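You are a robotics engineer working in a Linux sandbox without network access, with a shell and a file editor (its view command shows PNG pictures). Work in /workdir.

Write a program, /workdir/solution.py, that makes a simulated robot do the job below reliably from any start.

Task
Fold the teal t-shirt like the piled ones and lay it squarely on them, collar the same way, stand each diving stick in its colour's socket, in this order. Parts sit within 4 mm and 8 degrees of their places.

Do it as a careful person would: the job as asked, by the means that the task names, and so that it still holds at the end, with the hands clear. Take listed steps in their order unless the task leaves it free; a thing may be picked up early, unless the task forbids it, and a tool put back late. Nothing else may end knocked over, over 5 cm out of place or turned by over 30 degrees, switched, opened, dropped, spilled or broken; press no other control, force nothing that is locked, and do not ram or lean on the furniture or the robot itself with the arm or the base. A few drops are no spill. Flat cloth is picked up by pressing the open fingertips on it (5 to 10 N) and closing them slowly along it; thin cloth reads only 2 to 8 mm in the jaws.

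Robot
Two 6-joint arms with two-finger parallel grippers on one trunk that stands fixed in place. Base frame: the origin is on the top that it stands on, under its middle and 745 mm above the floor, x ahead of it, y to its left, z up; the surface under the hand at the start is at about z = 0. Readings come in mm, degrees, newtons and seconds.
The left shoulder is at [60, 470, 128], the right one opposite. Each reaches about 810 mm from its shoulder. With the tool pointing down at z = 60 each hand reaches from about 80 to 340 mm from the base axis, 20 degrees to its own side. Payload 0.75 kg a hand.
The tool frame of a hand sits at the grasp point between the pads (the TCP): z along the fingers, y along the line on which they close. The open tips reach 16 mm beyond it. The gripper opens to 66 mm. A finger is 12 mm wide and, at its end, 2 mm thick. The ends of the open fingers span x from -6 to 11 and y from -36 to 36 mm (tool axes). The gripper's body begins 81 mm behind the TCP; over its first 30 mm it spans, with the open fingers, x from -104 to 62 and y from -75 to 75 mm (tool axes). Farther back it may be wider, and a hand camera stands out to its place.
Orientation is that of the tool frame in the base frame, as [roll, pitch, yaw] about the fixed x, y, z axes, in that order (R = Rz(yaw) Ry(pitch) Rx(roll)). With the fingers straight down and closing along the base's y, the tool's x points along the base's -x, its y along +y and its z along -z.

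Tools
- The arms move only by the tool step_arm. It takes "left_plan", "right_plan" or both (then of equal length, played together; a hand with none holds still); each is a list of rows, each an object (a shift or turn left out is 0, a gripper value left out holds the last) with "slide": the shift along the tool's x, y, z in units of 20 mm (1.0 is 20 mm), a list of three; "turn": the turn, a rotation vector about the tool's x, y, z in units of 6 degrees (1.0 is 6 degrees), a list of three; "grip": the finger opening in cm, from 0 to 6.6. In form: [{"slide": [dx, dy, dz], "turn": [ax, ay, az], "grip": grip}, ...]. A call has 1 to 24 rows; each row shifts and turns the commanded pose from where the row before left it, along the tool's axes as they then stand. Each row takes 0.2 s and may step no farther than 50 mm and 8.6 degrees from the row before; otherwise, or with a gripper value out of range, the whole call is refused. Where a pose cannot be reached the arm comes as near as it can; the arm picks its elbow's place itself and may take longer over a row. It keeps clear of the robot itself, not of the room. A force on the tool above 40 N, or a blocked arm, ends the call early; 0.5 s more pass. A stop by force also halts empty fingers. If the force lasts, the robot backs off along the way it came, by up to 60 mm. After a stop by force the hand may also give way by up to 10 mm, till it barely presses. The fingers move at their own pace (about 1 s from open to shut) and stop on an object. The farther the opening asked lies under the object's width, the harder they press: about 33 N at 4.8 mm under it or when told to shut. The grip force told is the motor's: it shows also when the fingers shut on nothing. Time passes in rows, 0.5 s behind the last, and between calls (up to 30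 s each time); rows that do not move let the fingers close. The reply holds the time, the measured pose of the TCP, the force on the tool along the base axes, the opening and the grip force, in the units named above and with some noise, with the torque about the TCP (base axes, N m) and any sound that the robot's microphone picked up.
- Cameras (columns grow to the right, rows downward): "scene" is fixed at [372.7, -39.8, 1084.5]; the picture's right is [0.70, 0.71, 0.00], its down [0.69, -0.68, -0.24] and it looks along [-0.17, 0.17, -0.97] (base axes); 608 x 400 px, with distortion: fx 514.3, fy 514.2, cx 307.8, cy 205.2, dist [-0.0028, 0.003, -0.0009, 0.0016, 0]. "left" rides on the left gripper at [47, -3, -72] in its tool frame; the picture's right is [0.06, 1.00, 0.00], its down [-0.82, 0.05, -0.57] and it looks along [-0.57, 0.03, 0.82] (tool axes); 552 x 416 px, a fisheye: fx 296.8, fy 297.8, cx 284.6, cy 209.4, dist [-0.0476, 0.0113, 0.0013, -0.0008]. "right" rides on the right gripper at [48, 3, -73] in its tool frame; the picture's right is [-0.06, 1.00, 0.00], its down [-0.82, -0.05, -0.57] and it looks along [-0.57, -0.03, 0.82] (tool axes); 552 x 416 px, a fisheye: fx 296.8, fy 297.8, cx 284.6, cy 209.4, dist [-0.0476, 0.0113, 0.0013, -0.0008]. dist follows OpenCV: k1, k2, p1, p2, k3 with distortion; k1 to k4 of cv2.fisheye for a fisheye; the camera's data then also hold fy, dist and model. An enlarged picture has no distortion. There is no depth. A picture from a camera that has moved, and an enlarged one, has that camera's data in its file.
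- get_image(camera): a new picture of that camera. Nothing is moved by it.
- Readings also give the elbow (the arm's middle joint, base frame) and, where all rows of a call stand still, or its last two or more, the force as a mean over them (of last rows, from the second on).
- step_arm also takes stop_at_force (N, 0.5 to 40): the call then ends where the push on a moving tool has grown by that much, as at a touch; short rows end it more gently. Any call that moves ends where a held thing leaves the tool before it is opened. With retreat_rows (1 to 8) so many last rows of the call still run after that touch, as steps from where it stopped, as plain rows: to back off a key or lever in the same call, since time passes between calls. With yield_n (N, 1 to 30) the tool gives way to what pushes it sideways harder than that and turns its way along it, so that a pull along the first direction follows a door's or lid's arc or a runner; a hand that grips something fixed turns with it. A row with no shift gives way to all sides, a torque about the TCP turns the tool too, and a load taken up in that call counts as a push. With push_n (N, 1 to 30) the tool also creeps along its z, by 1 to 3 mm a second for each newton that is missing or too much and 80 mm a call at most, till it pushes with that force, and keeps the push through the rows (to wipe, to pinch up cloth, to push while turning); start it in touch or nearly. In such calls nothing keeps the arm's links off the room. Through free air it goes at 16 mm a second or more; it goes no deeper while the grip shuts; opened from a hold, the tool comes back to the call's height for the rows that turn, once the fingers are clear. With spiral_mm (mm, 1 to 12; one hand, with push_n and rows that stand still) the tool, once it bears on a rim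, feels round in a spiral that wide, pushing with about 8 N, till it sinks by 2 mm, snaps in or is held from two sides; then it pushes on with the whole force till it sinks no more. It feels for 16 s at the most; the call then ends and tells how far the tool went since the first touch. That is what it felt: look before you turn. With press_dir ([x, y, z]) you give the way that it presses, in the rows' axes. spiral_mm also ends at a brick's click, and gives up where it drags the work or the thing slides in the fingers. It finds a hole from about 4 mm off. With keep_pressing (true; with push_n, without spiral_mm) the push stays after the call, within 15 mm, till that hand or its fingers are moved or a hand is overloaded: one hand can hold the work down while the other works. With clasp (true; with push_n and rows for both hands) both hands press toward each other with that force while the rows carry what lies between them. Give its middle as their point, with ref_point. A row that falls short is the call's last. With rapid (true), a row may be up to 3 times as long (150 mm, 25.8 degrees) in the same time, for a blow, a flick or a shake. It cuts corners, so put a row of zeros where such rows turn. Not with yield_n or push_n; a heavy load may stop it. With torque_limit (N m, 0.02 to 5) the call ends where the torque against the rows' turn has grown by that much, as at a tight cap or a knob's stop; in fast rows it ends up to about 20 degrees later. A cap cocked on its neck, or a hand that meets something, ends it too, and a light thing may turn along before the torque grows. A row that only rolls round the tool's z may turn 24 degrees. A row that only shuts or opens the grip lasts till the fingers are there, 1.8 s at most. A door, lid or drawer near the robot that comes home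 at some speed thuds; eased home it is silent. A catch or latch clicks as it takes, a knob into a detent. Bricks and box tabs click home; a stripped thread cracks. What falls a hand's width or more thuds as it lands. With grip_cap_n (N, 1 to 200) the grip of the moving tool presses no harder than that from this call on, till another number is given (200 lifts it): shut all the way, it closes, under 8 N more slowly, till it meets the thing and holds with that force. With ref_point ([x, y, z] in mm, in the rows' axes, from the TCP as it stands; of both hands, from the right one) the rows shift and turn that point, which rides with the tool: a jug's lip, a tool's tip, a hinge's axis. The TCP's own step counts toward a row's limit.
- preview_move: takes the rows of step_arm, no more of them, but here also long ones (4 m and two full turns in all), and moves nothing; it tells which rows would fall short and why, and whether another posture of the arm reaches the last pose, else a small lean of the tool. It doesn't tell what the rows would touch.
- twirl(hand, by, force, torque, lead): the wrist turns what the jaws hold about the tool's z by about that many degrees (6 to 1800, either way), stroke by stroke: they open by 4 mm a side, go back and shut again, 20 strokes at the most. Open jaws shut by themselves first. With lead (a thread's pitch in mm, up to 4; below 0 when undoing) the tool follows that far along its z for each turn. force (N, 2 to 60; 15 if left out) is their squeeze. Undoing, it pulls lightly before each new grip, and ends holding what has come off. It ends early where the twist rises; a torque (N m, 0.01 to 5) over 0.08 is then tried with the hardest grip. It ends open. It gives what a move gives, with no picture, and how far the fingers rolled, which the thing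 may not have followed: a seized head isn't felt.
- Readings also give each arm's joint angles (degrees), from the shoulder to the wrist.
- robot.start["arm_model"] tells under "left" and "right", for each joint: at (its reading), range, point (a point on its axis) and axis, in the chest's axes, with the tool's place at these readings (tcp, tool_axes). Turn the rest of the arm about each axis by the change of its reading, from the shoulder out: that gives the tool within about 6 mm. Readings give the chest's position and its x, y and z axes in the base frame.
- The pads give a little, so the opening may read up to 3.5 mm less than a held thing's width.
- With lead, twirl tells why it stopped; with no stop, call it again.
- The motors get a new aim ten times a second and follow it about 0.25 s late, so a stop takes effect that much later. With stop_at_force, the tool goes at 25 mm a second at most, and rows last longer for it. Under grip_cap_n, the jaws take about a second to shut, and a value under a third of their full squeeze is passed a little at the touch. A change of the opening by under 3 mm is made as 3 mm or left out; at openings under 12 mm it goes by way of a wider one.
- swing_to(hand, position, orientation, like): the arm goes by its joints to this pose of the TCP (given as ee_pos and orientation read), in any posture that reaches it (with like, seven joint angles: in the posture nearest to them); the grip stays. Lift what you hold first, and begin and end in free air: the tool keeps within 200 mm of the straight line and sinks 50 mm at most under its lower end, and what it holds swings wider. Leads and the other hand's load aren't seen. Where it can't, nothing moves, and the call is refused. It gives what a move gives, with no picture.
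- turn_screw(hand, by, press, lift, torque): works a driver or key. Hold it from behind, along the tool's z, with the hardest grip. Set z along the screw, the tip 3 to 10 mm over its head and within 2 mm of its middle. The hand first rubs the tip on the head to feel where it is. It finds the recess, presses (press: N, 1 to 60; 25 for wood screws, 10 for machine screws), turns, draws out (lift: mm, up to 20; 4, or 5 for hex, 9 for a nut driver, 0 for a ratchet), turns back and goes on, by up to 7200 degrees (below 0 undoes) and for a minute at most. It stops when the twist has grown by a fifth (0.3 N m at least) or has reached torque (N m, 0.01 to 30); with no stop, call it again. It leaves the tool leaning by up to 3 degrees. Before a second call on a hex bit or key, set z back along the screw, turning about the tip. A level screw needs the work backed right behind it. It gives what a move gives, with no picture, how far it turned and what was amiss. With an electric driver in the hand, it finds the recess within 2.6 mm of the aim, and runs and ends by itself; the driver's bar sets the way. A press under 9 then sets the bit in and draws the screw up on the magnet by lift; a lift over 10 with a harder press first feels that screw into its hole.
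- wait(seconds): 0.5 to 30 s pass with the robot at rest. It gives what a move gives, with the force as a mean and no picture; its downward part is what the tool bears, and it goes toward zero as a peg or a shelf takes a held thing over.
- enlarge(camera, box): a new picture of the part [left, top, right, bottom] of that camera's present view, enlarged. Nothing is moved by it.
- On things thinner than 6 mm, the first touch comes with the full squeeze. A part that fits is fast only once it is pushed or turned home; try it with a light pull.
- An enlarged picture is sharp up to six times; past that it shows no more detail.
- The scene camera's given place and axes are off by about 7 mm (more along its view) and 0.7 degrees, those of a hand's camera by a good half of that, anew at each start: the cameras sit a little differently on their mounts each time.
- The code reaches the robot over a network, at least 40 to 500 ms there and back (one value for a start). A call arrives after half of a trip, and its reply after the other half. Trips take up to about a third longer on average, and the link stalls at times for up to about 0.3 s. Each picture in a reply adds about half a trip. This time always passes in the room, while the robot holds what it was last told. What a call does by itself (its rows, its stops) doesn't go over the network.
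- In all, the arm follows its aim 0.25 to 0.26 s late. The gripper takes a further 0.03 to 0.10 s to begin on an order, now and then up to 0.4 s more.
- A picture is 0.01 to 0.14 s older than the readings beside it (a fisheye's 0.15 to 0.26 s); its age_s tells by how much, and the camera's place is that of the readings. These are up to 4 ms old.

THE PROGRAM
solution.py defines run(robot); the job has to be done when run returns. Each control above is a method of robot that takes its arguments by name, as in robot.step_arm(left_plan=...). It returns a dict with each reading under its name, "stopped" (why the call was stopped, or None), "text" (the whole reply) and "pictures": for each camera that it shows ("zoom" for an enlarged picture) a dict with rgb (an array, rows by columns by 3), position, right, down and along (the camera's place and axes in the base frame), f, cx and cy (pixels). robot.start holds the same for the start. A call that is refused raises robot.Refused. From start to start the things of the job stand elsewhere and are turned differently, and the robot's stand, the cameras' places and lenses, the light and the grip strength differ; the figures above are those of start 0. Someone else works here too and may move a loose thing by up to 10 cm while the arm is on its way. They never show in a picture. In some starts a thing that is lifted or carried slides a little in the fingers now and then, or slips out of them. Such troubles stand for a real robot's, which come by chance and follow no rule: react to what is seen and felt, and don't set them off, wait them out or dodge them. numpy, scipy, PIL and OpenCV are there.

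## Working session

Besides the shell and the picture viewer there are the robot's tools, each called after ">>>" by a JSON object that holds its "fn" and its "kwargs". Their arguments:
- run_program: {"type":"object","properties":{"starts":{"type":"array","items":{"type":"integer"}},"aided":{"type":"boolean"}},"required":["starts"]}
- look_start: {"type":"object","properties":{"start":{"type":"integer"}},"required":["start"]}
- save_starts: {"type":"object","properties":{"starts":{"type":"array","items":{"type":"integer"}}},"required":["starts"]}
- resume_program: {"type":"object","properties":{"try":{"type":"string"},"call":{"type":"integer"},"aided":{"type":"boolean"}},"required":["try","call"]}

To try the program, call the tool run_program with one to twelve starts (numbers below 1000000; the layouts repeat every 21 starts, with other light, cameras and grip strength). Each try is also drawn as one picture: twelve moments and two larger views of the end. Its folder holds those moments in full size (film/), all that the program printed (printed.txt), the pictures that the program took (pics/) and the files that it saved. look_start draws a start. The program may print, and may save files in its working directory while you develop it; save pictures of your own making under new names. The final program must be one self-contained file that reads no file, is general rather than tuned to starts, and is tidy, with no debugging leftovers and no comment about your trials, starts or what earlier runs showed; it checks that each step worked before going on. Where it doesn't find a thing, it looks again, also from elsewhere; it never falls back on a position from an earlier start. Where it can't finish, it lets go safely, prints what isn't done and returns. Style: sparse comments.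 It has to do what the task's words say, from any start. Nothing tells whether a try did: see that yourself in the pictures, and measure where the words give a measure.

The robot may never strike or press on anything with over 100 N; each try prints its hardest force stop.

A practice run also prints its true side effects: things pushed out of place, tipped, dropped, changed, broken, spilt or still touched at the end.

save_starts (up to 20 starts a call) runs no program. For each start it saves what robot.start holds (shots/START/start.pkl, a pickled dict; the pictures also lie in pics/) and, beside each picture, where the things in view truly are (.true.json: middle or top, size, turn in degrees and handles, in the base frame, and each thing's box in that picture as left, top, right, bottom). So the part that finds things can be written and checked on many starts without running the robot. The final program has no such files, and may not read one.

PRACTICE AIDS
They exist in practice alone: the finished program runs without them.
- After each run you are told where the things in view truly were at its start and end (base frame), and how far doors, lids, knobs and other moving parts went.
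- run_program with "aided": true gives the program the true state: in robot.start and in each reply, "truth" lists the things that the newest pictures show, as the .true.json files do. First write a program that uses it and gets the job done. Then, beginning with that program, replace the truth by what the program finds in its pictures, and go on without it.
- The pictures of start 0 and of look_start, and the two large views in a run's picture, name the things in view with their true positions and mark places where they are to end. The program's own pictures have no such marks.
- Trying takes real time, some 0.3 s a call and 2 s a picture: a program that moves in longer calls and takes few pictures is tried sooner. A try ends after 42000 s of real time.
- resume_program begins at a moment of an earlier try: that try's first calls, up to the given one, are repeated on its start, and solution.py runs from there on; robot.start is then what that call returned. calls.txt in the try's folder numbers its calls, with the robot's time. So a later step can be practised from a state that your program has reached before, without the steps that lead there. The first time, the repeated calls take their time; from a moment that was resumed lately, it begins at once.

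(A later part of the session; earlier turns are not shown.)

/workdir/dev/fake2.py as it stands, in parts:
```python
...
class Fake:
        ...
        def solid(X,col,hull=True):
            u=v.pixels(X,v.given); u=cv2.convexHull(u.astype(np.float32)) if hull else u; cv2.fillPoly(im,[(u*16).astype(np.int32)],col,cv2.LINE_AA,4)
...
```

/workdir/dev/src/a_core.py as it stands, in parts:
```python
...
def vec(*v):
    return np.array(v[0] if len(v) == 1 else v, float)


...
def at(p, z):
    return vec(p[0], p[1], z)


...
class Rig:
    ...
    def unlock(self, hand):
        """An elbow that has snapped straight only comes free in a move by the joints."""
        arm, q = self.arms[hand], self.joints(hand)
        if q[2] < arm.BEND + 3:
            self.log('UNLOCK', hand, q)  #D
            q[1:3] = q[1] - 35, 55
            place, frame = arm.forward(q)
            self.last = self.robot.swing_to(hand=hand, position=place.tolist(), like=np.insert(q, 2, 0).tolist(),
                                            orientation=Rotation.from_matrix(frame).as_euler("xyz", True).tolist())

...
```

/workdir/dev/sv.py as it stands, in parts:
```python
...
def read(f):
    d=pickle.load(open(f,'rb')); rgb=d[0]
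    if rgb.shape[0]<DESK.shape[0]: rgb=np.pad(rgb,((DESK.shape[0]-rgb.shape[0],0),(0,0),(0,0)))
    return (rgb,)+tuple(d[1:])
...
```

```bash
cd /workdir/dev && cat src/e_shirt.py
```

```text
# ---------------------------------------------------------------- folding the shirt

LENGTH, HALF_WIDTH, DIAGONAL = 410.0, 150.0, 405.0
FOLD, HEM_FOLD, FOLDED_LENGTH = 85.0, 76.0, 232.0
THIN_PINCH, THICK_PINCH, TRAIL = 26.0, 32.0, 40.0
LEFT_GRIPS = (10, 62), (192, 72), (325, 62)


def roomiest(margins, xs, ys, angles):
    """The frame whose smallest margins are widest."""
    frames = (Frame((x, y), angle) for x, y, angle in itertools.product(xs, ys, angles))
    best = min(frames, key=lambda frame: np.exp(-np.hstack(margins(frame)) / 15).sum())  #D
    roomiest.margins = np.hstack(margins(best)).round().astype(int).tolist()  #D
    return best  #D
    return min(frames, key=lambda frame: np.exp(-np.hstack(margins(frame)) / 15).sum())  #F


def both(frame, s, w, z):
    """Places for the left and the right hand; s, w and z are each one number or one for each hand."""
    return [at(frame.place(*p[:2]), p[2]) for p in np.broadcast(s, w, z)]


class ShirtJob:
    """Spreads the shirt on its front, folds its sides and its lower half, and turns it over onto the pile."""

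    def __init__(self, rig, marks):
        self.rig, self.left, self.right = rig, rig.arms["left"], rig.arms["right"]
        rig.move(right=park(rig, "right"))
        self.pile = find_pile(rig)
        self.sticks = vec([p[:2] + (0, d) for p in marks.values() for d in (-60, 0, 60)])
        self.shirt = self.look([(330, -430), (330, -200)])
        self.edge = table_edge(self.shirt.views)
        self.lane = roomiest(self.lane_margins, range(90, 240, 10), range(-440, -100, 10), range(0, 31, 3))
        rig.log('lane', self.lane.origin, self.lane.angle, 'edge', self.edge, roomiest.margins)  #D
        self.bed = roomiest(self.bed_margins, range(360, 480, 10), range(-180, -40, 10), range(70, 91, 5))
        rig.log('bed', self.bed.origin, self.bed.angle, roomiest.margins)  #D
        self.slant = roomiest(self.slant_margins, range(200, 440, 15), range(-560, -300, 15), range(40, 81, 5))
        rig.log('slant', self.slant.origin, self.slant.angle, roomiest.margins)  #D
        self.hands = Hands(rig, self.pile, self.lane.place(270, 40))
        self.lead, self.draws = None, 0

    def spare_reach(self, points):
        """How much farther the left hand could pinch; beside the pile it has to stay steep to clear it."""
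        ways = vec(points).reshape(-1, 2) - self.left.shoulder[:2]
        distances = norm(ways, axis=1)
        camera = self.left.shoulder[:2] + ways * (1 - 112 / distances)[:, None]
        return np.where(off_pile(self.pile, camera) < 20, 708, 746) - distances

    def lane_margins(self, lane):
        """The lane is where the shirt is folded: it starts in the middle of the hem and runs toward the collar."""
        corners = self.pile.places([(s, w) for s in (0, PILE_LENGTH) for w in (-PILE_WIDTH / 2, PILE_WIDTH / 2)])
        return (self.spare_reach(lane.places(LEFT_GRIPS)) + 5,
                (norm(lane.places([(5, -140), (5, -100), (5, -60)]) - self.right.shoulder[:2], axis=1).min() - 150) * 2,
                self.edge + vec(15, 30) - lane.places([(410, -50), (320, -230)])[:, 0],
                lane.local(corners)[:, 1].min() - HALF_WIDTH + 15,
                lane.local(self.sticks)[:, 1].min() - HALF_WIDTH,
                off_pile(self.pile, lane.places([(230, 195), (320, 230)])).min() / 2 + 45,
                660 - self.right.distance(lane.place(300, 220)),
                lane.place(20, 132)[0] - 85)

    def bed_margins(self, bed):
        """The bed is where the heap is drawn out into a long bundle: it starts at the bundle's head."""
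        head, tail = bed.places([(0, 0), (-410, 0)])
        return (self.spare_reach(head) + 10, off_pile(self.pile, head) - 20, norm(self.sticks - head, axis=1).min() - 25,
                self.edge - 130 - tail[0], self.edge - 50 - head[0], 45 - abs(head[0] - 380) / 5, 30 - head[1] / 10,
                bed.angle / 2)

    def slant_margins(self, slant):
        """The slant is where the shirt is laid by its diagonal: from a corner of the hem to a point of the neck."""
        neck, hem, hanging, sleeve, tail = slant.places([(DIAGONAL, 0), (124, 251), (0, 265), (420, 170), (-20, 0)])
        return (self.spare_reach([neck, hem]) - (-5, 15), off_pile(self.pile, [neck, hem]) - (25, 45),
                norm(hanging) - 160, norm(hem) - 120, self.right.distance(hanging) - 130, self.edge - 15 - neck[0],
                norm(self.sticks - neck, axis=1).min() - 30, off_pile(self.pile, sleeve) / 4 + 40,
                55 - abs(slant.angle - 26 - self.lane.angle) / 2, self.right.distance(tail) - 155)

    def look(self, spots=None):
        rig, aside = self.rig, (vec(250, 330, 280), aim(-40, 90), 66)
        if norm(rig.pose("left")[0] - aside[0]) > 40:
            rig.move(left=aside)
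        spots = self.lane.places([(60, 20), (300, 110), (280, -130)]) if spots is None else spots
        self.shirt = survey(rig, "right", spots, pick_shirt, 5, [(300, 0), (300, -620), (250, 200), (450, -300)])
        if self.shirt is None:
            raise Trouble("the teal t-shirt was not found")
        t = rig.truth.get('teal t-shirt')  #D
        if t: rig.log('   TRUE', vec(t['own_corners']).astype(int).tolist(), t['neck'], {k: v for k, v in t.items() if k not in ('own_corners', 'neck', 'name', 'corners', 'centre', 'box')})  #D
        return self.look_at_pile() if off_pile(self.pile, self.shirt.middle) < 0 else self.shirt

    def look_at_pile(self):
        self.rig.move(right=park(self.rig, "right"))
        spot = self.pile.place(PILE_LENGTH / 2, 0)
        self.shirt = survey(self.rig, "left", [spot], pick_shirt, PILE_TOP + 14) or self.shirt
        self.rig.move(left=(vec(250, 330, 280), aim(-40, 90), 66))
        return self.shirt

    def corners_toward(self, frame, way):
        """The shirt's left and right corner at its near (-1) or far (1) end."""
        return [self.shirt.farthest(vec(way, side) @ frame.axes) for side in (1, -1)]

    def neck_point(self, collar):
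        """The point of the neck from which the shirt comes to lie on its front."""
        self.draws = 0
        return collar.place(0, -NECK_POINT if face_up(self.shirt) else NECK_POINT)

    def draw_out(self):
        """Hang the shirt from a corner and lay it down lengthwise."""
        hands, shirt, bed = self.hands, self.shirt, self.bed
        collar = find_collar(shirt, 110, 2.7)
        lead, self.lead = self.lead if collar is None else self.neck_point(collar), None
        if lead is not None and abs(shirt.depth(lead)) < 35:
            peak = shirt.farthest(unit(lead - shirt.middle), norm(shirt.outline - lead, axis=1) < 45)
        else:
            peak = find_peak(shirt)
        out, tail = heading(peak - shirt.middle), bed.place(-410, 0)
        options = [hands.attitudes("right", [hands.spot(shirt, peak, 19) + UP * 6], [out + flip]) for flip in (0, 180)]
        frame = options[int(options[0][0] > options[1][0] + 8)][1][0]
        self.rig.log('DRAW OUT', peak, out, 'lead', lead, 'collar', find_collar.best, [round(o[0]) for o in options])  #D
        hands.pinch(shirt, {"right": (peak, out + 90)}, {"right": frame}, 55, 19)
        toward = self.right.toward(tail)
        hands.carry({"right": [(at(peak, 200), frame), (at(tail, 500), aim(toward, 10))]}, rest=2)
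        hands.carry({"right": [(at(tail, 430), aim(toward, 20)), (at(bed.place(-80, 0), 90), aim(bed.angle - 55, 55)),
                               (at(bed.origin, 30), aim(bed.angle - 45, 65))]}, stride=40)
        hands.release(["right"], 45)
        self.draws, self.lead = self.draws + 1, bed.place(20, 0)
        self.look(bed.places([(-100, 0), (-310, 0)]))

    def lay_by_diagonal(self):
        """Hang the bundle between its ends and lay it down sideways, which brings out the hem."""
        shirt = self.shirt
        head = shirt.farthest(bearing(self.bed.angle))
        tail = shirt.farthest(unit(max(shirt.outline, key=lambda p: norm(p - head)) - head))
        ends = vec([self.hands.spot(shirt, p, 14) for p in (head, tail)])
        span, across = min(norm(ends[0] - ends[1]) - 6, DIAGONAL + 10), heading(head - tail) + 90
        self.rig.log('DIAGONAL', head, tail, span)  #D
        spanned = lambda w, z: both(self.slant, (span, 0), w, z)
        self.hands.transport(shirt, {"left": (head, across), "right": (tail, across)},
                             [[ends + UP * 130, spanned(200, 330), spanned(265, 330)],
                              [spanned(265, 280), spanned(0, 25)]], 38, 14, stride=40)
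        # Should the hem not show, the same end gets a second chance; after that the ends take turns.
        self.lead = self.slant.place(span + 15 if self.draws == 1 else -15, 0)
        self.look(self.slant.places([(100, 130), (320, 90)]))

    def lay_by_hem(self, hem):
        """Hang the shirt from the corners of its hem and lay it down in the lane."""
        along, depth = heading(hem[0] - hem[1]) - 90, THIN_PINCH / 2 - 2
        half = np.clip(norm(hem[0] - hem[1]) / 2 - depth, 128, 139)
        start = vec([at(self.shirt.inset(p, depth) + bearing(along) * 25, 90) for p in hem])
        self.rig.log('HEM', hem[0], hem[1], norm(hem[0] - hem[1]), 'half', half)  #D
        lifting, laying = ([both(self.lane, s, (half, -half), z) for s, z in leg] for leg in (
            ((200, 300), (320, 430), (430, 445), (500, 430)), ((500, 290), (420, 230), (80, 50), (18, 22))))
        self.hands.transport(self.shirt, {"left": (hem[0], along), "right": (hem[1], along)},
                             [[start] + lifting, laying], THIN_PINCH, depth, stride=40)
        self.lead = None
        self.look()

    def fetch(self, hand, corner, to):
        """Draw a corner to where the hand that is to take it can get at it."""
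        self.rig.log('FETCH', corner, to)  #D
        self.hands.transport(self.shirt, {hand: (corner, heading(to - corner) + 90)},
                             [[at(corner, 30), at(to, 28), at(to, 20)]], 36, 14)
        self.look()

    def flat_frame(self, hem, skew):
        """The frame of a shirt that lies spread out, with the neck's points at s = LENGTH; else None."""
        middle, square = (hem[0] + hem[1]) / 2, heading(hem[0] - hem[1]) - 90
        collar = find_collar(self.shirt, 150, 4.6, Frame(middle + bearing(square) * (LENGTH + 5), square), 75, 18)
        self.rig.log('collar', collar and (collar.origin, collar.angle, norm(collar.origin - middle), heading(collar.origin - middle)), find_collar.best, 'square', square, 'area', self.shirt.area)  #D
        if collar is None or self.shirt.area < 112000 or norm(collar.origin - middle) < LENGTH - 30:
            return None
        axis = heading(collar.origin - middle)
        if (max(abs(wrap(a - axis)) for a in (square, collar.angle)) > skew
                or abs(Frame(middle, axis).local(self.shirt.middle)[1]) > 26):
            return None
        angle = axis + wrap(collar.angle - axis) / 3
        return Frame(collar.origin - bearing(angle) * LENGTH, angle)

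    def within_reach(self, body):
        return self.spare_reach(body.places(LEFT_GRIPS)).min() > min(self.spare_reach(self.lane.places(LEFT_GRIPS)).min(), 0) - 15

    def spread(self):
        """Returns the frame of the shirt once it lies flat on its front."""
        drapes = 0
        for _ in range(16):
            hem = find_hem(self.shirt, self.lane)
            if drapes and self.shirt.area > 112000:
                hem = self.corners_toward(self.lane, -1)
            body = hem and self.flat_frame(hem, 11 + 3 * drapes)
            if body: self.rig.log('  body', body.origin, body.angle, 'reach', self.spare_reach(body.places(LEFT_GRIPS)), 'face up', face_up(self.shirt))  #D
            if body and face_up(self.shirt):
                hem, self.lead = None, self.neck_point(Frame(body.place(LENGTH, 0), body.angle))
            elif body and self.within_reach(body):
                return body
            self.check_time(100000)  #D
            try:
                if hem is None or drapes >= 3:
                    drapes = 0
                    self.draw_out()
                    self.lay_by_diagonal()
                elif self.spare_reach(hem[0])[0] < -15:
                    self.fetch("right", hem[0], hem[0] + unit(self.left.shoulder[:2] - hem[0]) * (40 - self.spare_reach(hem[0])))
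                else:
                    drapes += 1
                    self.lay_by_hem(hem)
            except Upset as upset:  #D
                self.rig.log('UPSET', upset)  #D
            except Upset:  #F
                self.look()
        raise Trouble("the t-shirt could not be spread out")

    def check_time(self, area=np.inf):  #D
        if time.time() - self.rig.t0 > 5400 and self.shirt.area < area: raise Trouble('dev time')  #D

    def follow(self, body, radius=30, turn=18):
        """The body's frame, moved along with the collar."""
        collar = find_collar(self.shirt, 75, 3.6, Frame(body.place(LENGTH, 0), body.angle), radius, turn)
        self.rig.log('  follow', collar and body.local(collar.origin), collar and collar.angle - body.angle, find_collar.best)  #D
        s, w = body.local(self.shirt.outline).T  #D
        self.rig.log('  sides', [(int(w[abs(s - x) < 8].max()), int(w[abs(s - x) < 8].min())) for x in range(20, 400, 45) if (abs(s - x) < 8).any()], 's', s.min(), s.max())  #D
        if collar is None:
            return body
        angle = collar.angle if abs(wrap(collar.angle - body.angle)) > 18 else body.angle
        return Frame(collar.origin - bearing(angle) * LENGTH, angle)

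    def persist(self, step, body):
        """Carry out a step of the folding; it is tried again where the shirt has merely moved or been missed."""
        for _ in range(3):
            area, middle = self.shirt.area, self.shirt.middle
            try:
                return step(body)
            except Upset as upset:  #D
                self.rig.log('UPSET', upset)  #D
            except Upset:  #F
                shift = self.look().middle - middle
                body = self.follow(Frame(body.origin + shift * (norm(shift) > 30), body.angle), 50, 40)
                if abs(self.shirt.area / area - 1) > 0.22:
                    break
        self.lead = self.neck_point(Frame(body.place(LENGTH, 0), body.angle))
        raise Upset("the folding came undone")

    def fold_in(self, body, side, edge, line):
        """Turn the cloth at a point of the edge over the line w = line."""
        depth = THIN_PINCH / 2 - 2
        s, w = body.local(self.hands.spot(self.shirt, edge, depth))
        free = max(side * (w - line) - THIN_PINCH / 2, 8)
        self.rig.log('FOLD', side, 'at', s, w, 'line', line, 'free', free)  #D
        arc = [at(body.place(max(s, 18), line + side * free * share), z)
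               for share, z in ((0.7, 14 + free / 2), (0, 14 + free * 0.75), (-0.7, 18 + free * 0.45), (-1, 24))]
        self.hands.transport(self.shirt, {"right": (edge, body.angle - side * 90)}, [arc], THIN_PINCH, depth, V['trail'], 28)  #D
        self.hands.transport(self.shirt, {"right": (edge, body.angle - side * 90)}, [arc], THIN_PINCH, depth, TRAIL, 28)  #F

    def fold_flaps(self, body, edges, lines):
        folds = [fold for fold in zip((1, -1), edges, lines) if fold[0] * (body.local(fold[1])[1] - fold[2]) > 26]
        for fold in folds:
            self.fold_in(body, *fold)
        if folds:
            self.look(body.places([(80, 0), (310, 0)]))
            body = self.follow(body)
        return body

    def fold_hem_corners(self, body):
        s, w = body.local(self.shirt.outline).T
        middle = np.clip((w[s < s.min() + 70].max() + w[s < s.min() + 70].min()) / 2, -12, 12)
        return self.fold_flaps(body, self.corners_toward(body, -1), (middle + HEM_FOLD, middle - HEM_FOLD))

    def fold_sleeves(self, body):
        s = body.local(self.shirt.outline)[:, 0]
        among = np.abs(s - LENGTH + 135) < 22
        among = np.abs(s - LENGTH + V['sleeve']) < 22  #D
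        return self.fold_flaps(body, [self.shirt.farthest(side * body.axes[1], among) for side in (1, -1)], (FOLD, -FOLD))

    def tuck_in(self, body):
        return self.fold_flaps(body, [self.shirt.farthest(side * body.axes[1]) for side in (1, -1)], (FOLD, -FOLD))

    def end_grips(self, frame, way, depth):
        """Grips at the corners of an end of the shirt, and the s and w of the pinches."""
        edges = self.corners_toward(frame, way)
        s, w = frame.local([self.hands.spot(self.shirt, edge, depth) for edge in edges]).T
        if w[0] - w[1] < 90 or abs(s[0] - s[1]) > 60:
            raise Upset("the shirt's end is not square")
        return {hand: (edge, frame.angle) for hand, edge in zip(("left", "right"), edges)}, s, w

    def fold_half(self, body):
        depth = THIN_PINCH / 2
        grips, s, w = self.end_grips(body, -1, depth)
        root = s + THIN_PINCH / 2
        run = 2 * (LENGTH - FOLDED_LENGTH - 6 - root)
        self.rig.log('HALF', s, w, 'to', root + run)  #D
        arc = [both(body, root + run * f, w - w.mean() * f, 20 + run.mean() * z)
               for f, z in ((0.08, 0.15), (0.28, 0.34), (0.5, 0.41), (0.72, 0.34), (0.92, 0.16), (1, 0.04))]
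        self.hands.transport(self.shirt, grips, [arc], THIN_PINCH + 4, depth, V['trail'])  #D
        self.hands.transport(self.shirt, grips, [arc], THIN_PINCH + 4, depth, TRAIL)  #F
        self.look([body.place(300, 0)])
        return self.follow(body)

    def lay_on_pile(self, angle, way, bias=(0, 0)):
        """Hang the folded shirt from its fold, which is its near (-1) or far (1) end, and lay it on the pile."""
        frame, _, width = squared(self.shirt.outline, angle)
        s = frame.local(self.shirt.outline)[:, 0]
        THICK_PINCH = V['over']  #D
        length, neck, depth = np.ptp(s), s.max() if way < 0 else s.min(), THICK_PINCH / 2
        self.rig.log('TRANSFER', 'size', length, width, 'angle', frame.angle - angle, 'bias', vec(bias))  #D
        if abs(length - PILE_LENGTH) > 45 or abs(width - PILE_WIDTH) > 45:
            raise Upset("the folded shirt is out of shape")
        grips, s, w = self.end_grips(frame, way, depth)
        free = np.abs(s - neck) - THICK_PINCH / 2
        onto = Frame(self.pile.place((PILE_LENGTH - length) / 2 + bias[0], bias[1]), self.pile.angle)
        self.rig.log('  grips', s, w, 'free', free)  #D
        lifting = [both(frame, s - way * ahead, w, self.shirt.height + z) for ahead, z in ((35, 70), (80, 170))]
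        lifting += [both(onto, ahead, w, PILE_TOP + free + 45) for ahead in ((100, 30, 0) if way > 0 else (30, 0))]
        if way < 0:
            lifting.insert(2, both(frame, s + 100, w, PILE_TOP + free + 45))
        laying = [both(onto, free * f, w, PILE_TOP + free * z) for f, z in ((0.02, 1.0), (0.22, 0.8), (0.52, 0.54), (0.8, 0.3))]
        laying.append(both(onto, free - 8, w, PILE_TOP + 24))
        self.hands.transport(self.shirt, grips, [lifting, laying], THICK_PINCH, depth, V['trail'], 30)  #D
        self.hands.transport(self.shirt, grips, [lifting, laying], THICK_PINCH, depth, TRAIL, 30)  #F
        self.look_at_pile()

    def turn_onto_pile(self, body):
        rig = self.rig
        rig.move(right=park(rig, "right"))
        self.pile = self.hands.pile = find_pile(rig, self.pile.place(PILE_LENGTH / 2, 0))
        rig.move(left=(vec(250, 330, 280), aim(-40, 90), 66))
        self.lay_on_pile(body.angle, -1)

    def judge(self):
        """Whether the shirt on the pile is well folded, whether it lies squarely, and how far its middle is off."""
        shirt, size = self.shirt, vec(PILE_LENGTH, PILE_WIDTH)
        frame = squared(shirt.outline, self.pile.angle)[0]
        own, placed = frame.local(shirt.outline), self.pile.local(shirt.outline) - (PILE_LENGTH / 2, 0)
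        overhang = np.r_[placed.max(0), -placed.min(0)] - np.tile(size / 2, 2)
        collar = find_collar(shirt, 75, 4.0, Frame(frame.origin, frame.angle + 180), 45, 20)
        self.rig.log('RESULT', 'size', np.ptp(own, axis=0), 'overhang far,left,near,right', overhang, 'angle', frame.angle - self.pile.angle, 'collar', collar and frame.local(collar.origin), find_collar.best, 'face', face_up(shirt))  #D
        self.rig.log('   TRUE', self.rig.truth.get('teal t-shirt'), self.rig.truth.get('folded white t-shirt'))  #D
        for swing, slant in ((-50, 55), (0, 62)): look_at(self.rig, 'left', at(self.pile.place(115, 0), 55), 270, swing, slant, lowest=110); self.rig.log('oblique')  #D
        self.rig.move(left=(vec(250, 330, 280), aim(-40, 90), 66))  #D
        neat = (face_up(shirt) and (np.abs(np.ptp(own, axis=0) - size) < 27).all()
                and collar is not None and abs(frame.local(collar.origin)[1]) < 22)
        square = overhang.max() < 15 and overhang.min() > -20 and abs(wrap(frame.angle - self.pile.angle)) < 6
        return neat, square, (placed.max(0) + placed.min(0)) / 2

    def square_up(self):
        """Lay the shirt on the pile anew until it lies squarely; tells whether it is done."""
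        bias = vec(0, 0)
        for tries_left in (2, 1, 0):
            neat, square, off = self.judge()
            if not neat or square or not tries_left:
                return neat and square
            if time.time() - self.rig.t0 > 6000: raise Trouble('dev time')  #D
            bias = np.clip(bias - 0.7 * off, -25, 25)
            self.lay_on_pile(self.pile.angle, 1, bias)

    def run(self):
        for _ in range(3):
            try:
                body = self.spread()
                for step in (self.fold_hem_corners, self.fold_sleeves, self.tuck_in, self.fold_half, self.turn_onto_pile):
                    body = self.persist(step, body)
                if self.square_up():
                    return
                self.lead = self.neck_point(Frame(self.pile.origin, self.pile.angle + 180))
            except Upset as upset:  #D
                self.rig.log('UPSET', upset)  #D
            except Upset:  #F
                self.look()
            if time.time() - self.rig.t0 > 3500: raise Trouble('dev time')  #D
        raise Trouble("the t-shirt does not lie neatly on the pile")
```

```bash
cd /workdir/dev && cat fake3.py && cat fake2.py | head -150
```

```text
"""fake3.py K.. : dry run of the whole job with a staged polygon for the cloth"""
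import sys,os,inspect; sys.path.insert(0,'/workdir/dev')
import sol; from sol import *
from fake2 import Fake
def go(k):
    d=f'/tmp/fake_start{k}'; os.system(f'rm -rf {d}'); os.makedirs(d); os.chdir(d); f=Fake(k); f.start['truth']=[]
    t=f.T['teal t-shirt']; c=vec(t['centre'][:2]); F=Frame(c,heading(vec(t['neck'][:2])-c))
    f.poly=F.places([(135,0),(60,80),(-60,100),(-120,60),(-120,-30),(-60,-80),(70,-70)]); f.cloth=lambda s:s.poly; f.folds=0
    sym=lambda h:h+[(s,-w) for s,w in h[::-1]]; neck=[(401,60),(410,49),(402,35),(395,20),(393,0.1)]
    def release(self,hands,opening):
        st={x.function:x.frame for x in inspect.stack()}; job=st['run'].f_locals['shirt']
        if 'draw_out' in st: f.poly=job.bed.places([(15,0),(-200,65),(-410,75),(-440,-10),(-280,-55),(-275,-105),(-45,-50)])
        elif 'lay_by_diagonal' in st: f.poly=job.slant.places([(-22,0),(425,0),(440,170),(360,220),(330,160),(112,270)])
        elif 'lay_by_hem' in st: f.poly=job.lane.places(sym([(0,150),(230,150),(221,192),(320,230),(357,150)]+neck))
        elif 'fold_in' in st:
            f.folds+=1; hem=f.folds>=2; sl=f.folds>=4
            if f.folds%2==0: f.poly=job.lane.places(sym([(0,82 if hem else 150)]+([(387,88)] if sl else [(230,150),(221,192),(320,230),(357,150)])+neck))
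        elif 'fold_half' in st: f.poly=job.lane.places(sym([(178,92),(387,88)]+neck))
        elif 'lay_on_pile' in st: f.poly=job.pile.places([(410-s,w) for s,w in sym([(178,92),(387,88)]+neck)]); f.done=True
        old(self,hands,opening)
    Hands.release=release; sol.face_up=lambda s:getattr(f,'done',False); StickJob.still_there=lambda *a:True
    gi=f.get_image; f.get_image=lambda camera:{'pictures':gi(camera)['pictures']}
    if 'sticks' not in sys.argv: StickJob.run=lambda s:None
    else: ShirtJob.run=lambda s:None; f.cloth=None; ShirtJob.look=lambda s,x=None:type('B',(),{'views':[]})
    sol.run(f); print(k,'end',f.c['t'],getattr(f,'done',0),flush=True)
old=Hands.release
if __name__=='__main__':
    for k in [int(a) for a in sys.argv[1:] if a.isdigit()]: go(k)
"""kinematic dry run with a crude renderer (sticks, sockets, pile, optional cloth polygon)"""
import sys,os,pickle,json,importlib; sys.path.insert(0,'/workdir/dev')
import sol; from sol import *
from scipy.spatial.transform import Rotation as Rot
SOCK={'purple':(-50,-25),'green':(-50,25),'pink':(0,-25),'yellow':(0,25),'blue':(50,-25),'red':(50,25)}
RGB={'pink':(200,100,145),'red':(150,35,30),'yellow':(200,160,30),'green':(50,115,60),'blue':(45,70,140),'purple':(95,55,135),'teal':(45,100,110)}
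class Fake:
    class Refused(Exception): pass
    def __init__(s,k):
        s.start=pickle.load(open(f'/workdir/shots/{k%21}/start.pkl','rb')); s.c=dict(s.start); s.arms={h:Arm(h,s.start) for h in('left','right')}
        s.T={t['name']:t for c in('scene','left','right') for t in json.load(open(f'/workdir/shots/{k%21}/pics/000_{c}.true.json'))['things']}
        s.start['truth']=list(s.T.values()); s.cloth=None; s.rel={}; s.held=0
        for h in s.arms:
            p=s.start['pictures'][h]; P,R=s.pose(h); s.rel[h]=(R.T@(vec(p['position'])-P),R.T@np.column_stack([p[k] for k in('right','down','along')]))
    def pose(s,h): return vec(s.c[h+'_ee_pos']),Rot.from_euler('xyz',s.c[h+'_orientation'],degrees=True).as_matrix()
    def step_arm(s,**k):
        c=s.c=dict(s.c); c['stopped']=None
        for h,arm in s.arms.items():
            rows=k.get(h+'_plan')
            if not rows: continue
            assert len(rows)<=24
            p,R=s.pose(h); q=np.delete(c[h+'_joint angles'],2); m=3 if k.get('rapid') else 1
            for r in rows:
                d=vec(r.get('slide',[0,0,0]))*20; w=vec(r.get('turn',[0,0,0]))*6
                assert norm(d)<=50*m and norm(w)<=8.6*m,(d,w)
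                p=p+R@d; R=R@turned(w); e=arm.inverse((p,R),q)
                if e is None: print('  no ik',h,p.round())
                else:
                    if np.abs(e-q).max()>45: print('  jump',h,q.round(),e.round())
                    q=e
                low=min((p+R@vec(x,y,z))[2] for x,y,z in[(-104,75,-81),(-104,-75,-81),(62,75,-81),(62,-75,-81),(0,0,16)])
                if low<-1: print('  low',h,p.round(),round(low))
                if 'grip' in r and r['grip']>1 and c[h+'_width']<4 and (h=='right'): s.releases=getattr(s,'releases',0)+1
                if 'grip' in r: c[h+'_width']=max(3 if s.cloth is not None else 16,r['grip']*10)
            if 'push_n' in k: p=p-UP*(42 if 'spiral_mm' in k else max(0,min(40,(p+R[:,2]*16)[2]-3)))
            c[h+'_ee_pos']=p.tolist(); c[h+'_orientation']=Rot.from_matrix(R).as_euler('xyz',degrees=True).tolist(); c[h+'_joint angles']=np.insert(q,2,0).tolist(); n=len(rows)
        (p0,R0),(p1,R1)=s.pose('left'),s.pose('right'); box=vec([(x,y,z) for x in(-104,-20,62) for y in(-75,0,75) for z in(-81,-111)]+[(0,0,16)])
        gap=clearance((p0,R0),p1+box@R1.T,20)
        if gap<15: print('  hands near',round(gap),p0.round(),p1.round())
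        c['text']=''; c['t']=round(c['t']+.7+.2*n,1); return c
    def wait(s,seconds): return s.c
    def get_image(s,camera):
        p=dict(s.start['pictures'][camera]); P,R=s.pose(camera); p['position']=P+R@s.rel[camera][0]; F=R@s.rel[camera][1]
        for i,k in enumerate(('right','down','along')): p[k]=F[:,i]
        im=np.zeros((416,552,3),np.uint8); im[:]=(155,125,90); p['rgb']=im; v=View(p,s.arms[camera],np.zeros(6),(P,R)); a=np.radians(np.arange(0,360,30))
        def solid(X,col,hull=True):
            u=v.pixels(X,v.given); u=cv2.convexHull(u.astype(np.float32)) if hull else u; cv2.fillPoly(im,[(u*16).astype(np.int32)],col,cv2.LINE_AA,4)
        dense=lambda Q:np.vstack([np.linspace(x,y,8) for x,y in zip(Q,np.roll(Q,-1,0))])
        solid(dense(vec([[565,-900,0],[565,900,0],[1500,900,0],[1500,-900,0]])),(250,225,200),False)
        t=s.T['folded white t-shirt']; u=at(bearing(t['yaw']-90),0); n=vec(-u[1],u[0],0); C=at(t['centre'],42)
        solid(dense(vec([C+u*x+n*y for x,y in[(-90,-94),(-114,-45),(-100,0),(-114,45),(-90,94),(114,94),(114,-94)]])),(160,158,155),False); solid([C+u*45+vec(np.cos(x),np.sin(x),0)*42 for x in a],(190,148,55))
        if s.cloth is not None: solid(dense(vec([at(x,4) for x in s.cloth(s)])),RGB['teal'],False)
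        S=vec(s.T['diving stick stand']['centre'])
        for c in SOCK:
            C=vec(s.T[c+' diving stick']['centre']); solid(np.vstack([C+[0,e,0]+np.outer(np.cos(a),[9,0,0])+np.outer(np.sin(a),[0,0,8]) for e in(-60,60)]),RGB[c])
            ring=lambda r,z:np.column_stack([S[0]+SOCK[c][0]+r*np.cos(a),S[1]+SOCK[c][1]+r*np.sin(a),0*a+z])
            solid(np.vstack([ring(15,8),ring(15,36)]),RGB[c]); solid(ring(10,36),(15,15,15))
        return {'pictures':{camera:p},'truth':s.start['truth']}
if __name__=='__main__':
    for k in map(int,sys.argv[1:]):
        d=f'/tmp/fake_start{k}'; os.system(f'rm -rf {d}'); os.makedirs(d); os.chdir(d); f=Fake(k)
        if hasattr(sol,'FAKE_CLOTH'): f.cloth=sol.FAKE_CLOTH
        try: sol.run(f); print(k,'ok',f.c['t'])
        except Exception as e:
            import traceback; print(k,'FAIL',[(x.name,x.lineno) for x in traceback.extract_tb(e.__traceback__)][1:],repr(e))
```

```bash
cd /workdir/dev && cat src/c_sight.py && cat src/b_marks.py
```

```text
# ---------------------------------------------------------------- seeing the shirts

DESK = Grid((-100, -780), (660, 460), 2.0)
PILE_LENGTH, PILE_WIDTH, PILE_TOP = 229.0, 189.0, 42.0
NECKLINE = (0, 20, 35, 49, 60, 150), (0, 2, 8, 17, 8, -36)
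NECK_DEPTH, NECK_POINT = 17.0, 49.0


def mosaic(views, grid, z):
    """Top view pieced together from the steepest sight of each spot, and where there is one."""
    rgb, best = np.zeros((*grid.shape, 3), np.float32), np.full(grid.shape, 0.55)
    for view in views:
        part, seen = view.top(grid, z)
        eye = view.pose()[0]
        steep = seen * (eye[2] - z) / np.hypot(norm(grid.xy - eye[:2], axis=2), eye[2] - z)
        better = steep > best
        rgb[better], best[better] = part[better], steep[better]
    return rgb, best > 0.55


def even(outline, step=2.0):
    """A closed outline, smoothed, counter-clockwise and with evenly spaced points."""
    ring = sum(np.roll(outline, i, 0) for i in (-1, 0, 1)) / 3
    if cv2.contourArea(ring.astype(np.float32), oriented=True) < 0:
        ring = ring[::-1]
    ring = np.vstack([ring, ring[:1]])
    run = np.r_[0, np.cumsum(norm(np.diff(ring, axis=0), axis=1))]
    return np.column_stack([np.interp(np.arange(0, run[-1], step), run, ring[:, i]) for i in (0, 1)])


class Blob:
    """A thing's outline in a top view."""

    def __init__(self, outline, rgb, seen):
        self.rgb, self.seen, self.mask, self.outline = rgb, seen, DESK.fill(outline), even(outline)
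        self.middle, self.area = DESK.xy[self.mask].mean(0), self.mask.sum() * DESK.step ** 2
        inside = cv2.erode(seen.astype(np.uint8), DESK.disc(10)) > 0
        self.cut = outline[~inside[tuple(DESK.pixels(outline).T[::-1])]]
        inner, outer = (cv2.distanceTransform(m.astype(np.uint8), cv2.DIST_L2, 5) for m in (self.mask, ~self.mask))
        self.depths = (inner - outer) * DESK.step

    def depth(self, p):
        return self.depths[tuple(DESK.pixels(p)[::-1])]

    def farthest(self, way, among=None):
        points = self.outline if among is None else self.outline[among]
        reach = points @ way
        middle = np.median(points[reach > reach.max() - 4], 0)
        return points[np.argmin(norm(points - middle, axis=1))]

    def inset(self, p, depth):
        """The place nearest to p that lies that far inside the outline."""
        places = DESK.xy[self.depths >= min(depth, self.depths.max())]
        distances = norm(places - p, axis=1)
        return places[distances < distances.min() + 1].mean(0)

    def corners(self, bluntest=0.41, size=60):
        """Outline indices of the convex corners, with the share of a disc that each one fills."""
        disc = DESK.disc(size).astype(np.float32)
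        cover = cv2.filter2D(self.mask.astype(np.float32), -1, disc / disc.sum())
        share = cover[tuple(DESK.pixels(self.outline).T[::-1])]
        share = sum(np.roll(share, i) for i in range(-2, 3)) / 5 + np.linspace(0, 1e-4, len(share))
        least = np.min([np.roll(share, i) for i in range(-17, 18) if i], 0)
        return [(i, share[i]) for i in np.flatnonzero((share < least) & (share < bluntest))]

    def stretch(self, i, j):
        """The outline from index i on to index j."""
        return np.roll(self.outline, -i, 0)[:(j - i) % len(self.outline) + 1]


def survey(rig, hand, spots, select, z, others=()):
    """Pictures from above until the thing that select() picks is seen whole; None if it is nowhere."""
    views, spots, others, blob = [], list(spots), list(others), None
    for _ in range(10):
        views += [v for v in (look_at(rig, hand, at(spot, z), 400) for spot in spots) if v is not None]
        blob = select(views, *mosaic(views, DESK, z))
        if blob is not None and len(blob.cut) > 2 and len(views) < 7:
            spots = [blob.cut[np.argmin(norm(blob.cut - blob.cut.mean(0), axis=1))] + [7 * len(views), 0]]
        elif blob is None and others:
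            spots = [others.pop(0)]
        else:
            break
    if blob is not None:
        blob.views, blob.height = views, z
        pickle.dump((np.clip(blob.rgb, 0, 255).astype(np.uint8), blob.outline, rig.truth.get('teal t-shirt'), z), open(f's{rig.calls:03d}.pkl', 'wb'))  #D
        rig.log('survey', hand, len(views), 'area', round(blob.area), 'cut', len(blob.cut))  #D
    return blob


def pick_shirt(views, rgb, seen):
    mask = tidy(coloured(rgb, "teal") & seen, DESK, 6, 10)
    blobs = [Blob(o, rgb, seen) for o in DESK.outlines(mask)[:4] if len(o) > 100]
    dark = [b for b in blobs if np.median(rgb[b.mask].max(1)) < 190 and b.middle[0] < 580 and b.area > 2500]
    return dark[0] if dark else None


def revised(shirt, view, z):
    """The shirt's outline brought up to date with a close view of a part of it."""
    rgb, seen = view.top(DESK, z)
    eye, teal = view.pose()[0], coloured(rgb, "teal")
    seen &= (norm(DESK.xy - eye[:2], axis=2) < 2.2 * (eye[2] - z)) & (teal | (rgb.max(2) > 70))
    outlines = DESK.outlines(tidy(np.where(seen, teal, shirt.mask), DESK, 6, 10))
    return Blob(outlines[0], rgb, seen) if outlines else shirt


def find_peak(shirt):
    """The corner to lift a heap by: a sharp one that stands apart from the others, as the neck's points do."""
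    corners = [(shirt.outline[i], share) for i, share in shirt.corners()]

    def merit(corner):
        apart = min([norm(p - corner[0]) for p, _ in corners if p is not corner[0]] + [130])
        return apart / 1200 + norm(corner[0] - shirt.middle) / 1500 - corner[1]

    find_peak.merits = sorted(round(merit(c), 3) for c in corners)[::-1]  #D
    return max(corners, key=merit)[0] if corners else shirt.farthest(vec(1, -1))


def find_hem(shirt, lane):
    """The hem's left and right corner: the ends of a long straight edge on the near side."""
    best, hem = np.inf, None
    for (i, first), (j, second) in itertools.permutations(shirt.corners(), 2):
        edge = shirt.stretch(i, j)
        chord = edge[-1] - edge[0]
        bend = np.abs((edge - edge[0]) @ left_of(unit(chord))).max()
        skew = abs(wrap(heading(chord) + 90 - lane.angle))
        if 215 < norm(chord) < 335 and bend < 50 and skew < 60 and shirt.area > 60000:
            cost = (lane.local(edge[[0, -1]])[:, 0].mean() / 60 + (first + second) * 6 + bend / 30 + skew / 40
                    + abs(norm(chord) - 295) / 40)
            if cost < best:
                best, hem = cost, (edge[0], edge[-1])
    return hem


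def find_collar(shirt, span, limit, near=None, radius=0.0, turn=0.0):
    """Frame between the neck's two points, facing out of the shirt; None if the outline has no such shape.

    The neckline and the shoulders are matched as far as span to either side, anywhere or close to the frame near.
    """
    w = np.r_[2:62:4, 66:span:8]
    shape = np.tile(np.interp(w, *NECKLINE), 2) + 1j * np.r_[w, -w]
    ring = shirt.outline @ (1, 1j)
    outward = np.angle((np.roll(ring, -25) - np.roll(ring, 25)) / 1j, deg=True)
    i, twist, out = np.mgrid[:len(ring), -12:13:2, -3:4:3].reshape(3, -1)
    angles = outward[i] + twist
    ways = np.exp(1j * np.radians(angles))
    middles = ring[i] + ways * out
    allowed = np.ones(len(i), bool) if near is None else (
        (abs(middles + ways * NECK_DEPTH - complex(*near.origin)) < radius) & (abs(wrap(angles - near.angle)) < turn))
    points = (middles[allowed, None] + ways[allowed, None] * shape - complex(*DESK.low)) / DESK.step
    costs = np.minimum(np.abs(map_coordinates(shirt.depths, [points.real, points.imag], order=1, cval=8)), 8).mean(1)
    find_collar.best = costs.min(initial=np.inf)  #D
    if costs.min(initial=np.inf) > limit:
        return None
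    best = np.flatnonzero(allowed)[costs.argmin()]
    origin = middles[best] + ways[best] * NECK_DEPTH
    return Frame((origin.real, origin.imag), angles[best])


def sun_print(rgb, seen):
    return tidy(coloured(rgb, "yellow") & seen, DESK, 30, 1)


def face_up(shirt):
    return (coloured(shirt.rgb, "yellow") & (shirt.depths > 12)).sum() * DESK.step ** 2 > 1500


def pick_pile(views, rgb, seen):
    """The pale blob round a yellow print."""
    _, saturation, value = cv2.cvtColor(rgb, cv2.COLOR_RGB2HSV).transpose(2, 0, 1)
    for sun in DESK.outlines(sun_print(rgb, seen))[:3]:
        middle, _, length, width, _ = measure(sun)
        radius = norm(DESK.xy - middle, axis=2)
        about = seen & (radius > 55) & (radius < 110) & ~coloured(rgb, "teal")
        if not 45 < width < length + 1 < 100 or about.sum() < 3000:
            continue
        white, wood = np.percentile(saturation[about], 25), np.median(saturation[seen & (radius > 150)])
        pale = seen & (saturation < (white + wood) / 2) & (value > 0.55 * np.median(value[about]))
        mask = tidy(tidy((pale & (radius < 215)) | (radius < 46), DESK, 4, 16), DESK, 30, 1)
        for outline in DESK.outlines(mask):
            if white < wood - 0.1 and DESK.fill(outline)[radius < 3].all():
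                blob = Blob(outline, rgb, seen)
                blob.print = middle
                return blob
    return None


def squared(outline, angle):
    """Frame at the middle of the near edge of the rectangle that fits an outline, and its length and width."""
    def sides(a):
        s, w = Frame((0, 0), a).local(outline).T
        return np.percentile(s, [6, 90]), np.percentile(w, [10, 90]), s, w

    def misfit(a):
        (near, far), (right, left), s, w = sides(a)
        return np.minimum(np.abs([s - near, s - far, w - right, w - left]).min(0), 8).mean()

    angle = min(angle + np.arange(-30, 30, 0.5), key=misfit)
    (near, far), (right, left), _, _ = sides(angle)
    return Frame(Frame((0, 0), angle).place(near, (right + left) / 2), angle), far - near, left - right


def find_pile(rig, spot=vec(220, 80)):
    """The pile's frame: it starts in the middle of the collar edge and runs toward the fold."""
    for _ in range(4):
        blob = survey(rig, "left", [spot], pick_pile, PILE_TOP - 10, [(220, -60), (200, 220), (350, 80), (250, -220)])
        if blob is None:
            break
        frame, length, width = squared(blob.outline, heading(blob.print - blob.middle))
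        rig.log('pile', frame.place(length / 2, 0), frame.angle, length, width, rig.truth.get('folded white t-shirt'))  #D
        if norm(blob.middle - spot) < 70 and abs(length - PILE_LENGTH) < 40 and abs(width - PILE_WIDTH) < 30:
            return Frame(frame.place(length + 5 - PILE_LENGTH, 0), frame.angle)
        spot = blob.middle + (0, 0 if norm(blob.middle - spot) > 30 else 45)
    raise Trouble("the pile was not found")


def table_edge(views):
    """How far ahead the table ends."""
    strip = Grid((420, -620), (660, -20), 2.0)
    rgb, seen = mosaic(views, strip, 0)
    steps = norm(rgb[4:] - rgb[:-4], axis=2) * (seen[4:] & seen[:-4])
    strength = np.minimum(steps, 60).sum(1) / np.maximum((seen[4:] & seen[:-4]).sum(1), 40)
    return strip.xy[np.argmax(strength) + 2, 0, 0] if strength.max() > 22 else 600.0


# ---------------------------------------------------------------- sticks, sockets, calibration

STICKS = ("purple", "green", "pink", "yellow", "blue", "red")
STICK_LENGTH, STICK_AXIS, SOCKET_TOP, SOCKET_MIDDLE = 120.0, 8.0, 36.0, 22.0
BENCH = Grid((60, -180), (620, 680), 1.0)


def whole_blobs(rgb, seen, grid, colour, gaps):
    """Measures of the blobs of a colour that nothing cuts off."""
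    inside = cv2.erode(seen.astype(np.uint8), grid.disc(5)) > 0
    outlines = grid.outlines(tidy(coloured(rgb, colour) & seen, grid, 3, gaps))
    return [measure(o) for o in outlines if len(o) > 40 and inside[tuple(grid.pixels(o).T[::-1])].all()]


def lying_sticks(view, slack=0.1, grid=BENCH):
    """Middle and direction of each stick that lies in full view."""
    rgb, seen = view.top(grid, STICK_AXIS)
    found = {}
    for colour in STICKS:
        mask = tidy(coloured(rgb, colour) & seen, grid, 5, 1)
        parts = [o for o in grid.outlines(mask) if len(o) > 40 and measure(o)[3] < 45][:7]
        inside = cv2.erode(seen.astype(np.uint8), grid.disc(5)) > 0
        best = slack
        for count in (1, 2, 3):
            for group in itertools.combinations(parts, count):
                outline = np.vstack(group)
                middle, along, length, width, area = measure(outline)
                filled = sum(measure(o)[4] for o in group) / max(area, 1)
                miss = abs(length / (STICK_LENGTH + 2) - 1)
                if (miss < best and 11 < width < 45 and filled > 0.68
                        and inside[tuple(grid.pixels(outline).T[::-1])].all()):
                    best, found[colour] = miss, (middle, along)
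    return found


def sockets(view, grid=BENCH):
    """Middle of each socket in view: a round blob of colour beside others of its kind."""
    rgb, seen = view.top(grid, SOCKET_MIDDLE)
    blobs = [(colour, middle) for colour in STICKS
             for middle, _, length, width, _ in whole_blobs(rgb, seen, grid, colour, 13)
             if 23 < width < 42 and length < 85]
    mates = lambda p, colour: {c for c, q in blobs if c != colour and 38 < norm(p - q) < 80}
    return {c: p for c, p in sorted(blobs, key=lambda b: len(mates(b[1], b[0]))) if len(mates(p, c)) >= 2}


def sightings(view, slack):
    marks = {("stick", c): at(p, STICK_AXIS) for c, (p, _) in lying_sticks(view, slack).items()}
    marks.update({("socket", c): at(p, SOCKET_MIDDLE) for c, p in sockets(view).items()})
    return marks


def adjust(arms, views, slack):
    """Bundle adjustment of both arms' errors and of the sticks' and sockets' places."""
    seen = [sightings(view, slack) for view in views]
    names = sorted({name for marks in seen for name in marks})
    if not names:
        return {}, dict.fromkeys(arms, 0)
    guess = vec([np.median([marks[n] for marks in seen if n in marks], 0) for n in names])
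    data = [(view, [names.index(n) for n in marks], view.pixels(list(marks.values())),
             vec([0.5 if n[0] == "socket" else 1 for n in marks])[:, None]) for view, marks in zip(views, seen) if marks]
    spread = np.tile(vec(1.0, 0.7, 1.0, 2.5, 1.5, 2.0, 2.0, 2.0, 2.0, 0.3, 0.3, 0.3), 2)
    freedom = vec([[40, 40, 3 if n[0] == "socket" else 0.4] for n in names])

    def unpack(x):
        return dict(zip(arms, (x[:24] * spread).reshape(2, 12))), guess + x[24:].reshape(-1, 3) * freedom

    def misses(x):
        errors, points = unpack(x)
        pixels = np.concatenate([((view.pixels(points[i], view.pose(errors[view.arm.name])) - uv) * weight).ravel()
                                 for view, i, uv, weight in data]) / 0.6
        return np.r_[np.sign(pixels) * np.sqrt(4 * np.log1p(pixels ** 2 / 4)), x]

    x = np.r_[np.concatenate([arm.error for arm in arms.values()]) / spread, np.zeros(guess.size)]
    r = least_squares(misses, x, max_nfev=40)  #D
    x = r.x  #D
    x = least_squares(misses, x, max_nfev=40).x  #F
    errors, points = unpack(x)
    for name, arm in arms.items():
        arm.error = errors[name]
    adjust.fit, adjust.spread = r, spread  #D
    counts = {h: sum(len(i) for view, i, _, _ in data if view.arm.name == h) for h in arms}
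    return dict(zip(names, points)), counts


def park(rig, hand):
    arm = rig.arms[hand]
    place = arm.shoulder * [1, 1, 0] + vec(170, 130 * np.sign(arm.shoulder[1]), 280)
    return place, aim(arm.toward(place), 90), 66


def look_at(rig, hand, target, distance, swing=0.0, slant=0.0, roll=0.0, lowest=150):
    """Picture of a target, from as near the asked viewpoint as the arm gets; None if there is none."""
    arm = rig.arms[hand]
    for more, farther in sorted(itertools.product(range(0, 45, 5), range(-90, 200, 30)),
                                key=lambda o: o[0] + abs(o[1]) / 4):
        pose = viewing_pose(arm, target, distance + farther, swing, slant + more, roll)
        if pose[0][2] > lowest and arm.easy(pose):
            rig.move(**{hand: (*pose, 66)}, rest=1)
            return rig.look(hand)
    return None


def calibrate(rig):
    """The joints read some degrees off: find by how much from pictures taken in different postures."""
    rig.move(right=park(rig, "right"))
    views, marks = [], {}
    for spot in ((380, 320, 0), (400, 120, 0), (300, 480, 0), (300, 200, 0)):
        views.append(look_at(rig, "left", spot, 380, slant=10))
        marks.update(sightings(views[-1], 0.15))
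        if len(marks) >= 10:
            break
    if len(marks) < 3:
        raise Trouble("the diving sticks and their stand were not found")
    middle = at(np.mean(list(marks.values()), 0), 10)
    for viewpoint in ((330, 0, 10, -70), (300, -60, 35, -20), (250, 0, 40, 0), (300, 60, 35, 20),
                      (330, 0, 10, 70), (330, 0, 0, 140)):
        views.append(look_at(rig, "left", middle, *viewpoint))
    rig.move(left=park(rig, "left"))
    for viewpoint in ((700, 0, 55, 0), (480, -20, 50, -40), (420, 0, 40, 0), (360, 0, 50, 0), (480, 20, 50, 40),
                      (430, 0, 45, 90), (600, 0, 50, 60)):
        views.append(look_at(rig, "right", middle, *viewpoint))
    views = [view for view in views if view is not None]
    for slack in (0.2, 0.08):
        marks, counts = adjust(rig.arms, views, slack)
    rig.log('calibrated', counts, *[a.error for a in rig.arms.values()], 'res', np.median(np.abs(adjust.fit.fun[:-60])))  #D
    if rig.truth:  #D
        SOCK = {'purple': (-50, -25), 'green': (-50, 25), 'pink': (0, -25), 'yellow': (0, 25), 'blue': (50, -25), 'red': (50, 25)}  #D
        rig.log('  mark errors', [(p - (rig.truth[n[1] + ' diving stick']['centre'] if n[0] == 'stick' else vec(rig.truth['diving stick stand']['centre']) + [*SOCK[n[1]], 4])).round(0).astype(int).tolist() for n, p in marks.items()])  #D
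    return marks
```

```bash
cd /workdir/dev && python - <<'E'
import re
p='src/a_core.py'; s=open(p).read()
s=s.replace("if q[2] < arm.BEND + 3:","if q[2] < arm.BEND - 3:")
open(p,'w').write(s)
p='fake2.py'; s=open(p).read()
s=s.replace("solid(dense(vec([at(x,4) for x in s.cloth(s)]))","solid(dense(vec([at(x,56 if getattr(s,'done',0) else 4) for x in s.cloth(s)]))")
s=s.replace("    def wait(s,seconds)","""    def swing_to(s,hand,position,orientation,like):
        c=s.c=dict(s.c); c[hand+'_ee_pos']=position; c[hand+'_orientation']=orientation; c[hand+'_joint angles']=like; print('  swing'); return c
    def wait(s,seconds)""")
open(p,'w').write(s)
E
cat build.py; python build.py; (time python fake3.py 0 1 2 3 4 5 6 7 8 9 10) > /tmp/f1.txt 2>&1 & (cd /workdir/dev; sleep 2; time python fake3.py 11 12 13 14 15 16 17 18 19 20) > /tmp/f2.txt 2>&1; wait; cat /tmp/f1.txt /tmp/f2.txt
```

```text
"""build.py [final] : joins src/*.py into solution.py; lines tagged #D are for development, #F for the final file"""
import sys,glob,re
final='final' in sys.argv; extra=[a for a in sys.argv[1:] if a.endswith('.py')]
src=''.join(open(f).read() for f in sorted(glob.glob('/workdir/dev/src/*.py'))+extra)
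out=[]
for l in src.split('\n'):
    if l.endswith('#D'):
        if not final: out.append(l)
    elif l.endswith('#F'):
        if final: out.append(l[:-2].rstrip())
    else: out.append(l)
txt='\n'.join(out)
if final: txt=re.sub(r'\n{3,}(?=[ ]+\S)','\n\n',re.sub(r'\n{4,}','\n\n\n',txt))
open('/workdir/solution.py','w').write(txt)
if not final: open('/workdir/dev/sol.py','w').write(txt)
  jump left [ 43.  36.  37.  11.  10. -13.] [ 42.  41.  34.  91.   3. -91.]
  jump left [ 42.  41.  34.  91.   3. -90.] [ 41.  40.  35.  40.  10. -41.]
0 end 301.3 True
  jump left [ 42.  40.  33.  24.   9. -20.] [ 38.  41.  32.  65.  12. -66.]
1 end 303.1 True
2 end 306.2 True
3 end 298.1 True
  jump left [44. 36. 40.  5.  6.  0.] [ 42.  42.  34.  88.   3. -88.]
  jump left [ 42.  42.  34.  88.   3. -87.] [ 41.  40.  35.  37.  10. -38.]
4 end 308.7 True
5 end 297.2 True
6 end 293.3 True
7 end 301.6 True
8 end 294.7 True
9 end 292.6 True
10 end 299.1 True

real	6m6.120s
user	6m1.284s
sys	0m5.440s
  jump left [44. 35. 40. -9.  7. 17.] [ 44.  42.  33. -71.   4.  74.]
  jump left [ 44.  42.  33. -71.   4.  74.] [ 44.  41.  35. -31.   6.  28.]
11 end 300.2 True
12 end 306.7 True
  jump left [ 43.  36.  37.  10.  10. -12.] [ 42.  41.  34.  92.   3. -91.]
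  jump left [ 42.  41.  34.  91.   3. -91.] [ 41.  40.  35.  40.  10. -40.]
  jump left [ 53. -41. 152.  33.  29. -46.] [ 68. -43. 155.   0.  20.  -0.]
13 end 300.4 True
  jump left [ 44.  35.  39.  12.   9. -13.] [ 42.  38.  38.  70.   6. -70.]
14 end 299.4 True
  jump left [43. 36. 40. 11.  6. -5.] [ 42.  41.  34.  91.   3. -91.]
  jump left [ 42.  41.  34.  91.   3. -90.] [ 41.  40.  35.  40.  10. -41.]
15 end 301.4 True
  jump left [44. 39. 34. -2.  7. 10.] [ 43.  41.  35. -79.   3.  82.]
16 end 286.9 True
  jump left [44. 35. 40. -8.  7. 15.] [ 43.  41.  34. -74.   4.  77.]
  jump left [ 43.  41.  34. -74.   4.  76.] [ 43.  40.  35. -22.  10.  22.]
17 end 300.0 True
18 end 293.2 True
19 end 293.7 True
  jump left [44. 35. 40. -7.  7. 14.] [ 44.  41.  34. -75.   4.  77.]
  jump left [ 44.  41.  34. -74.   4.  77.] [ 43.  40.  35. -20.   9.  20.]
20 end 295.4 True

real	5m52.078s
user	5m40.043s
sys	0m4.775s
```

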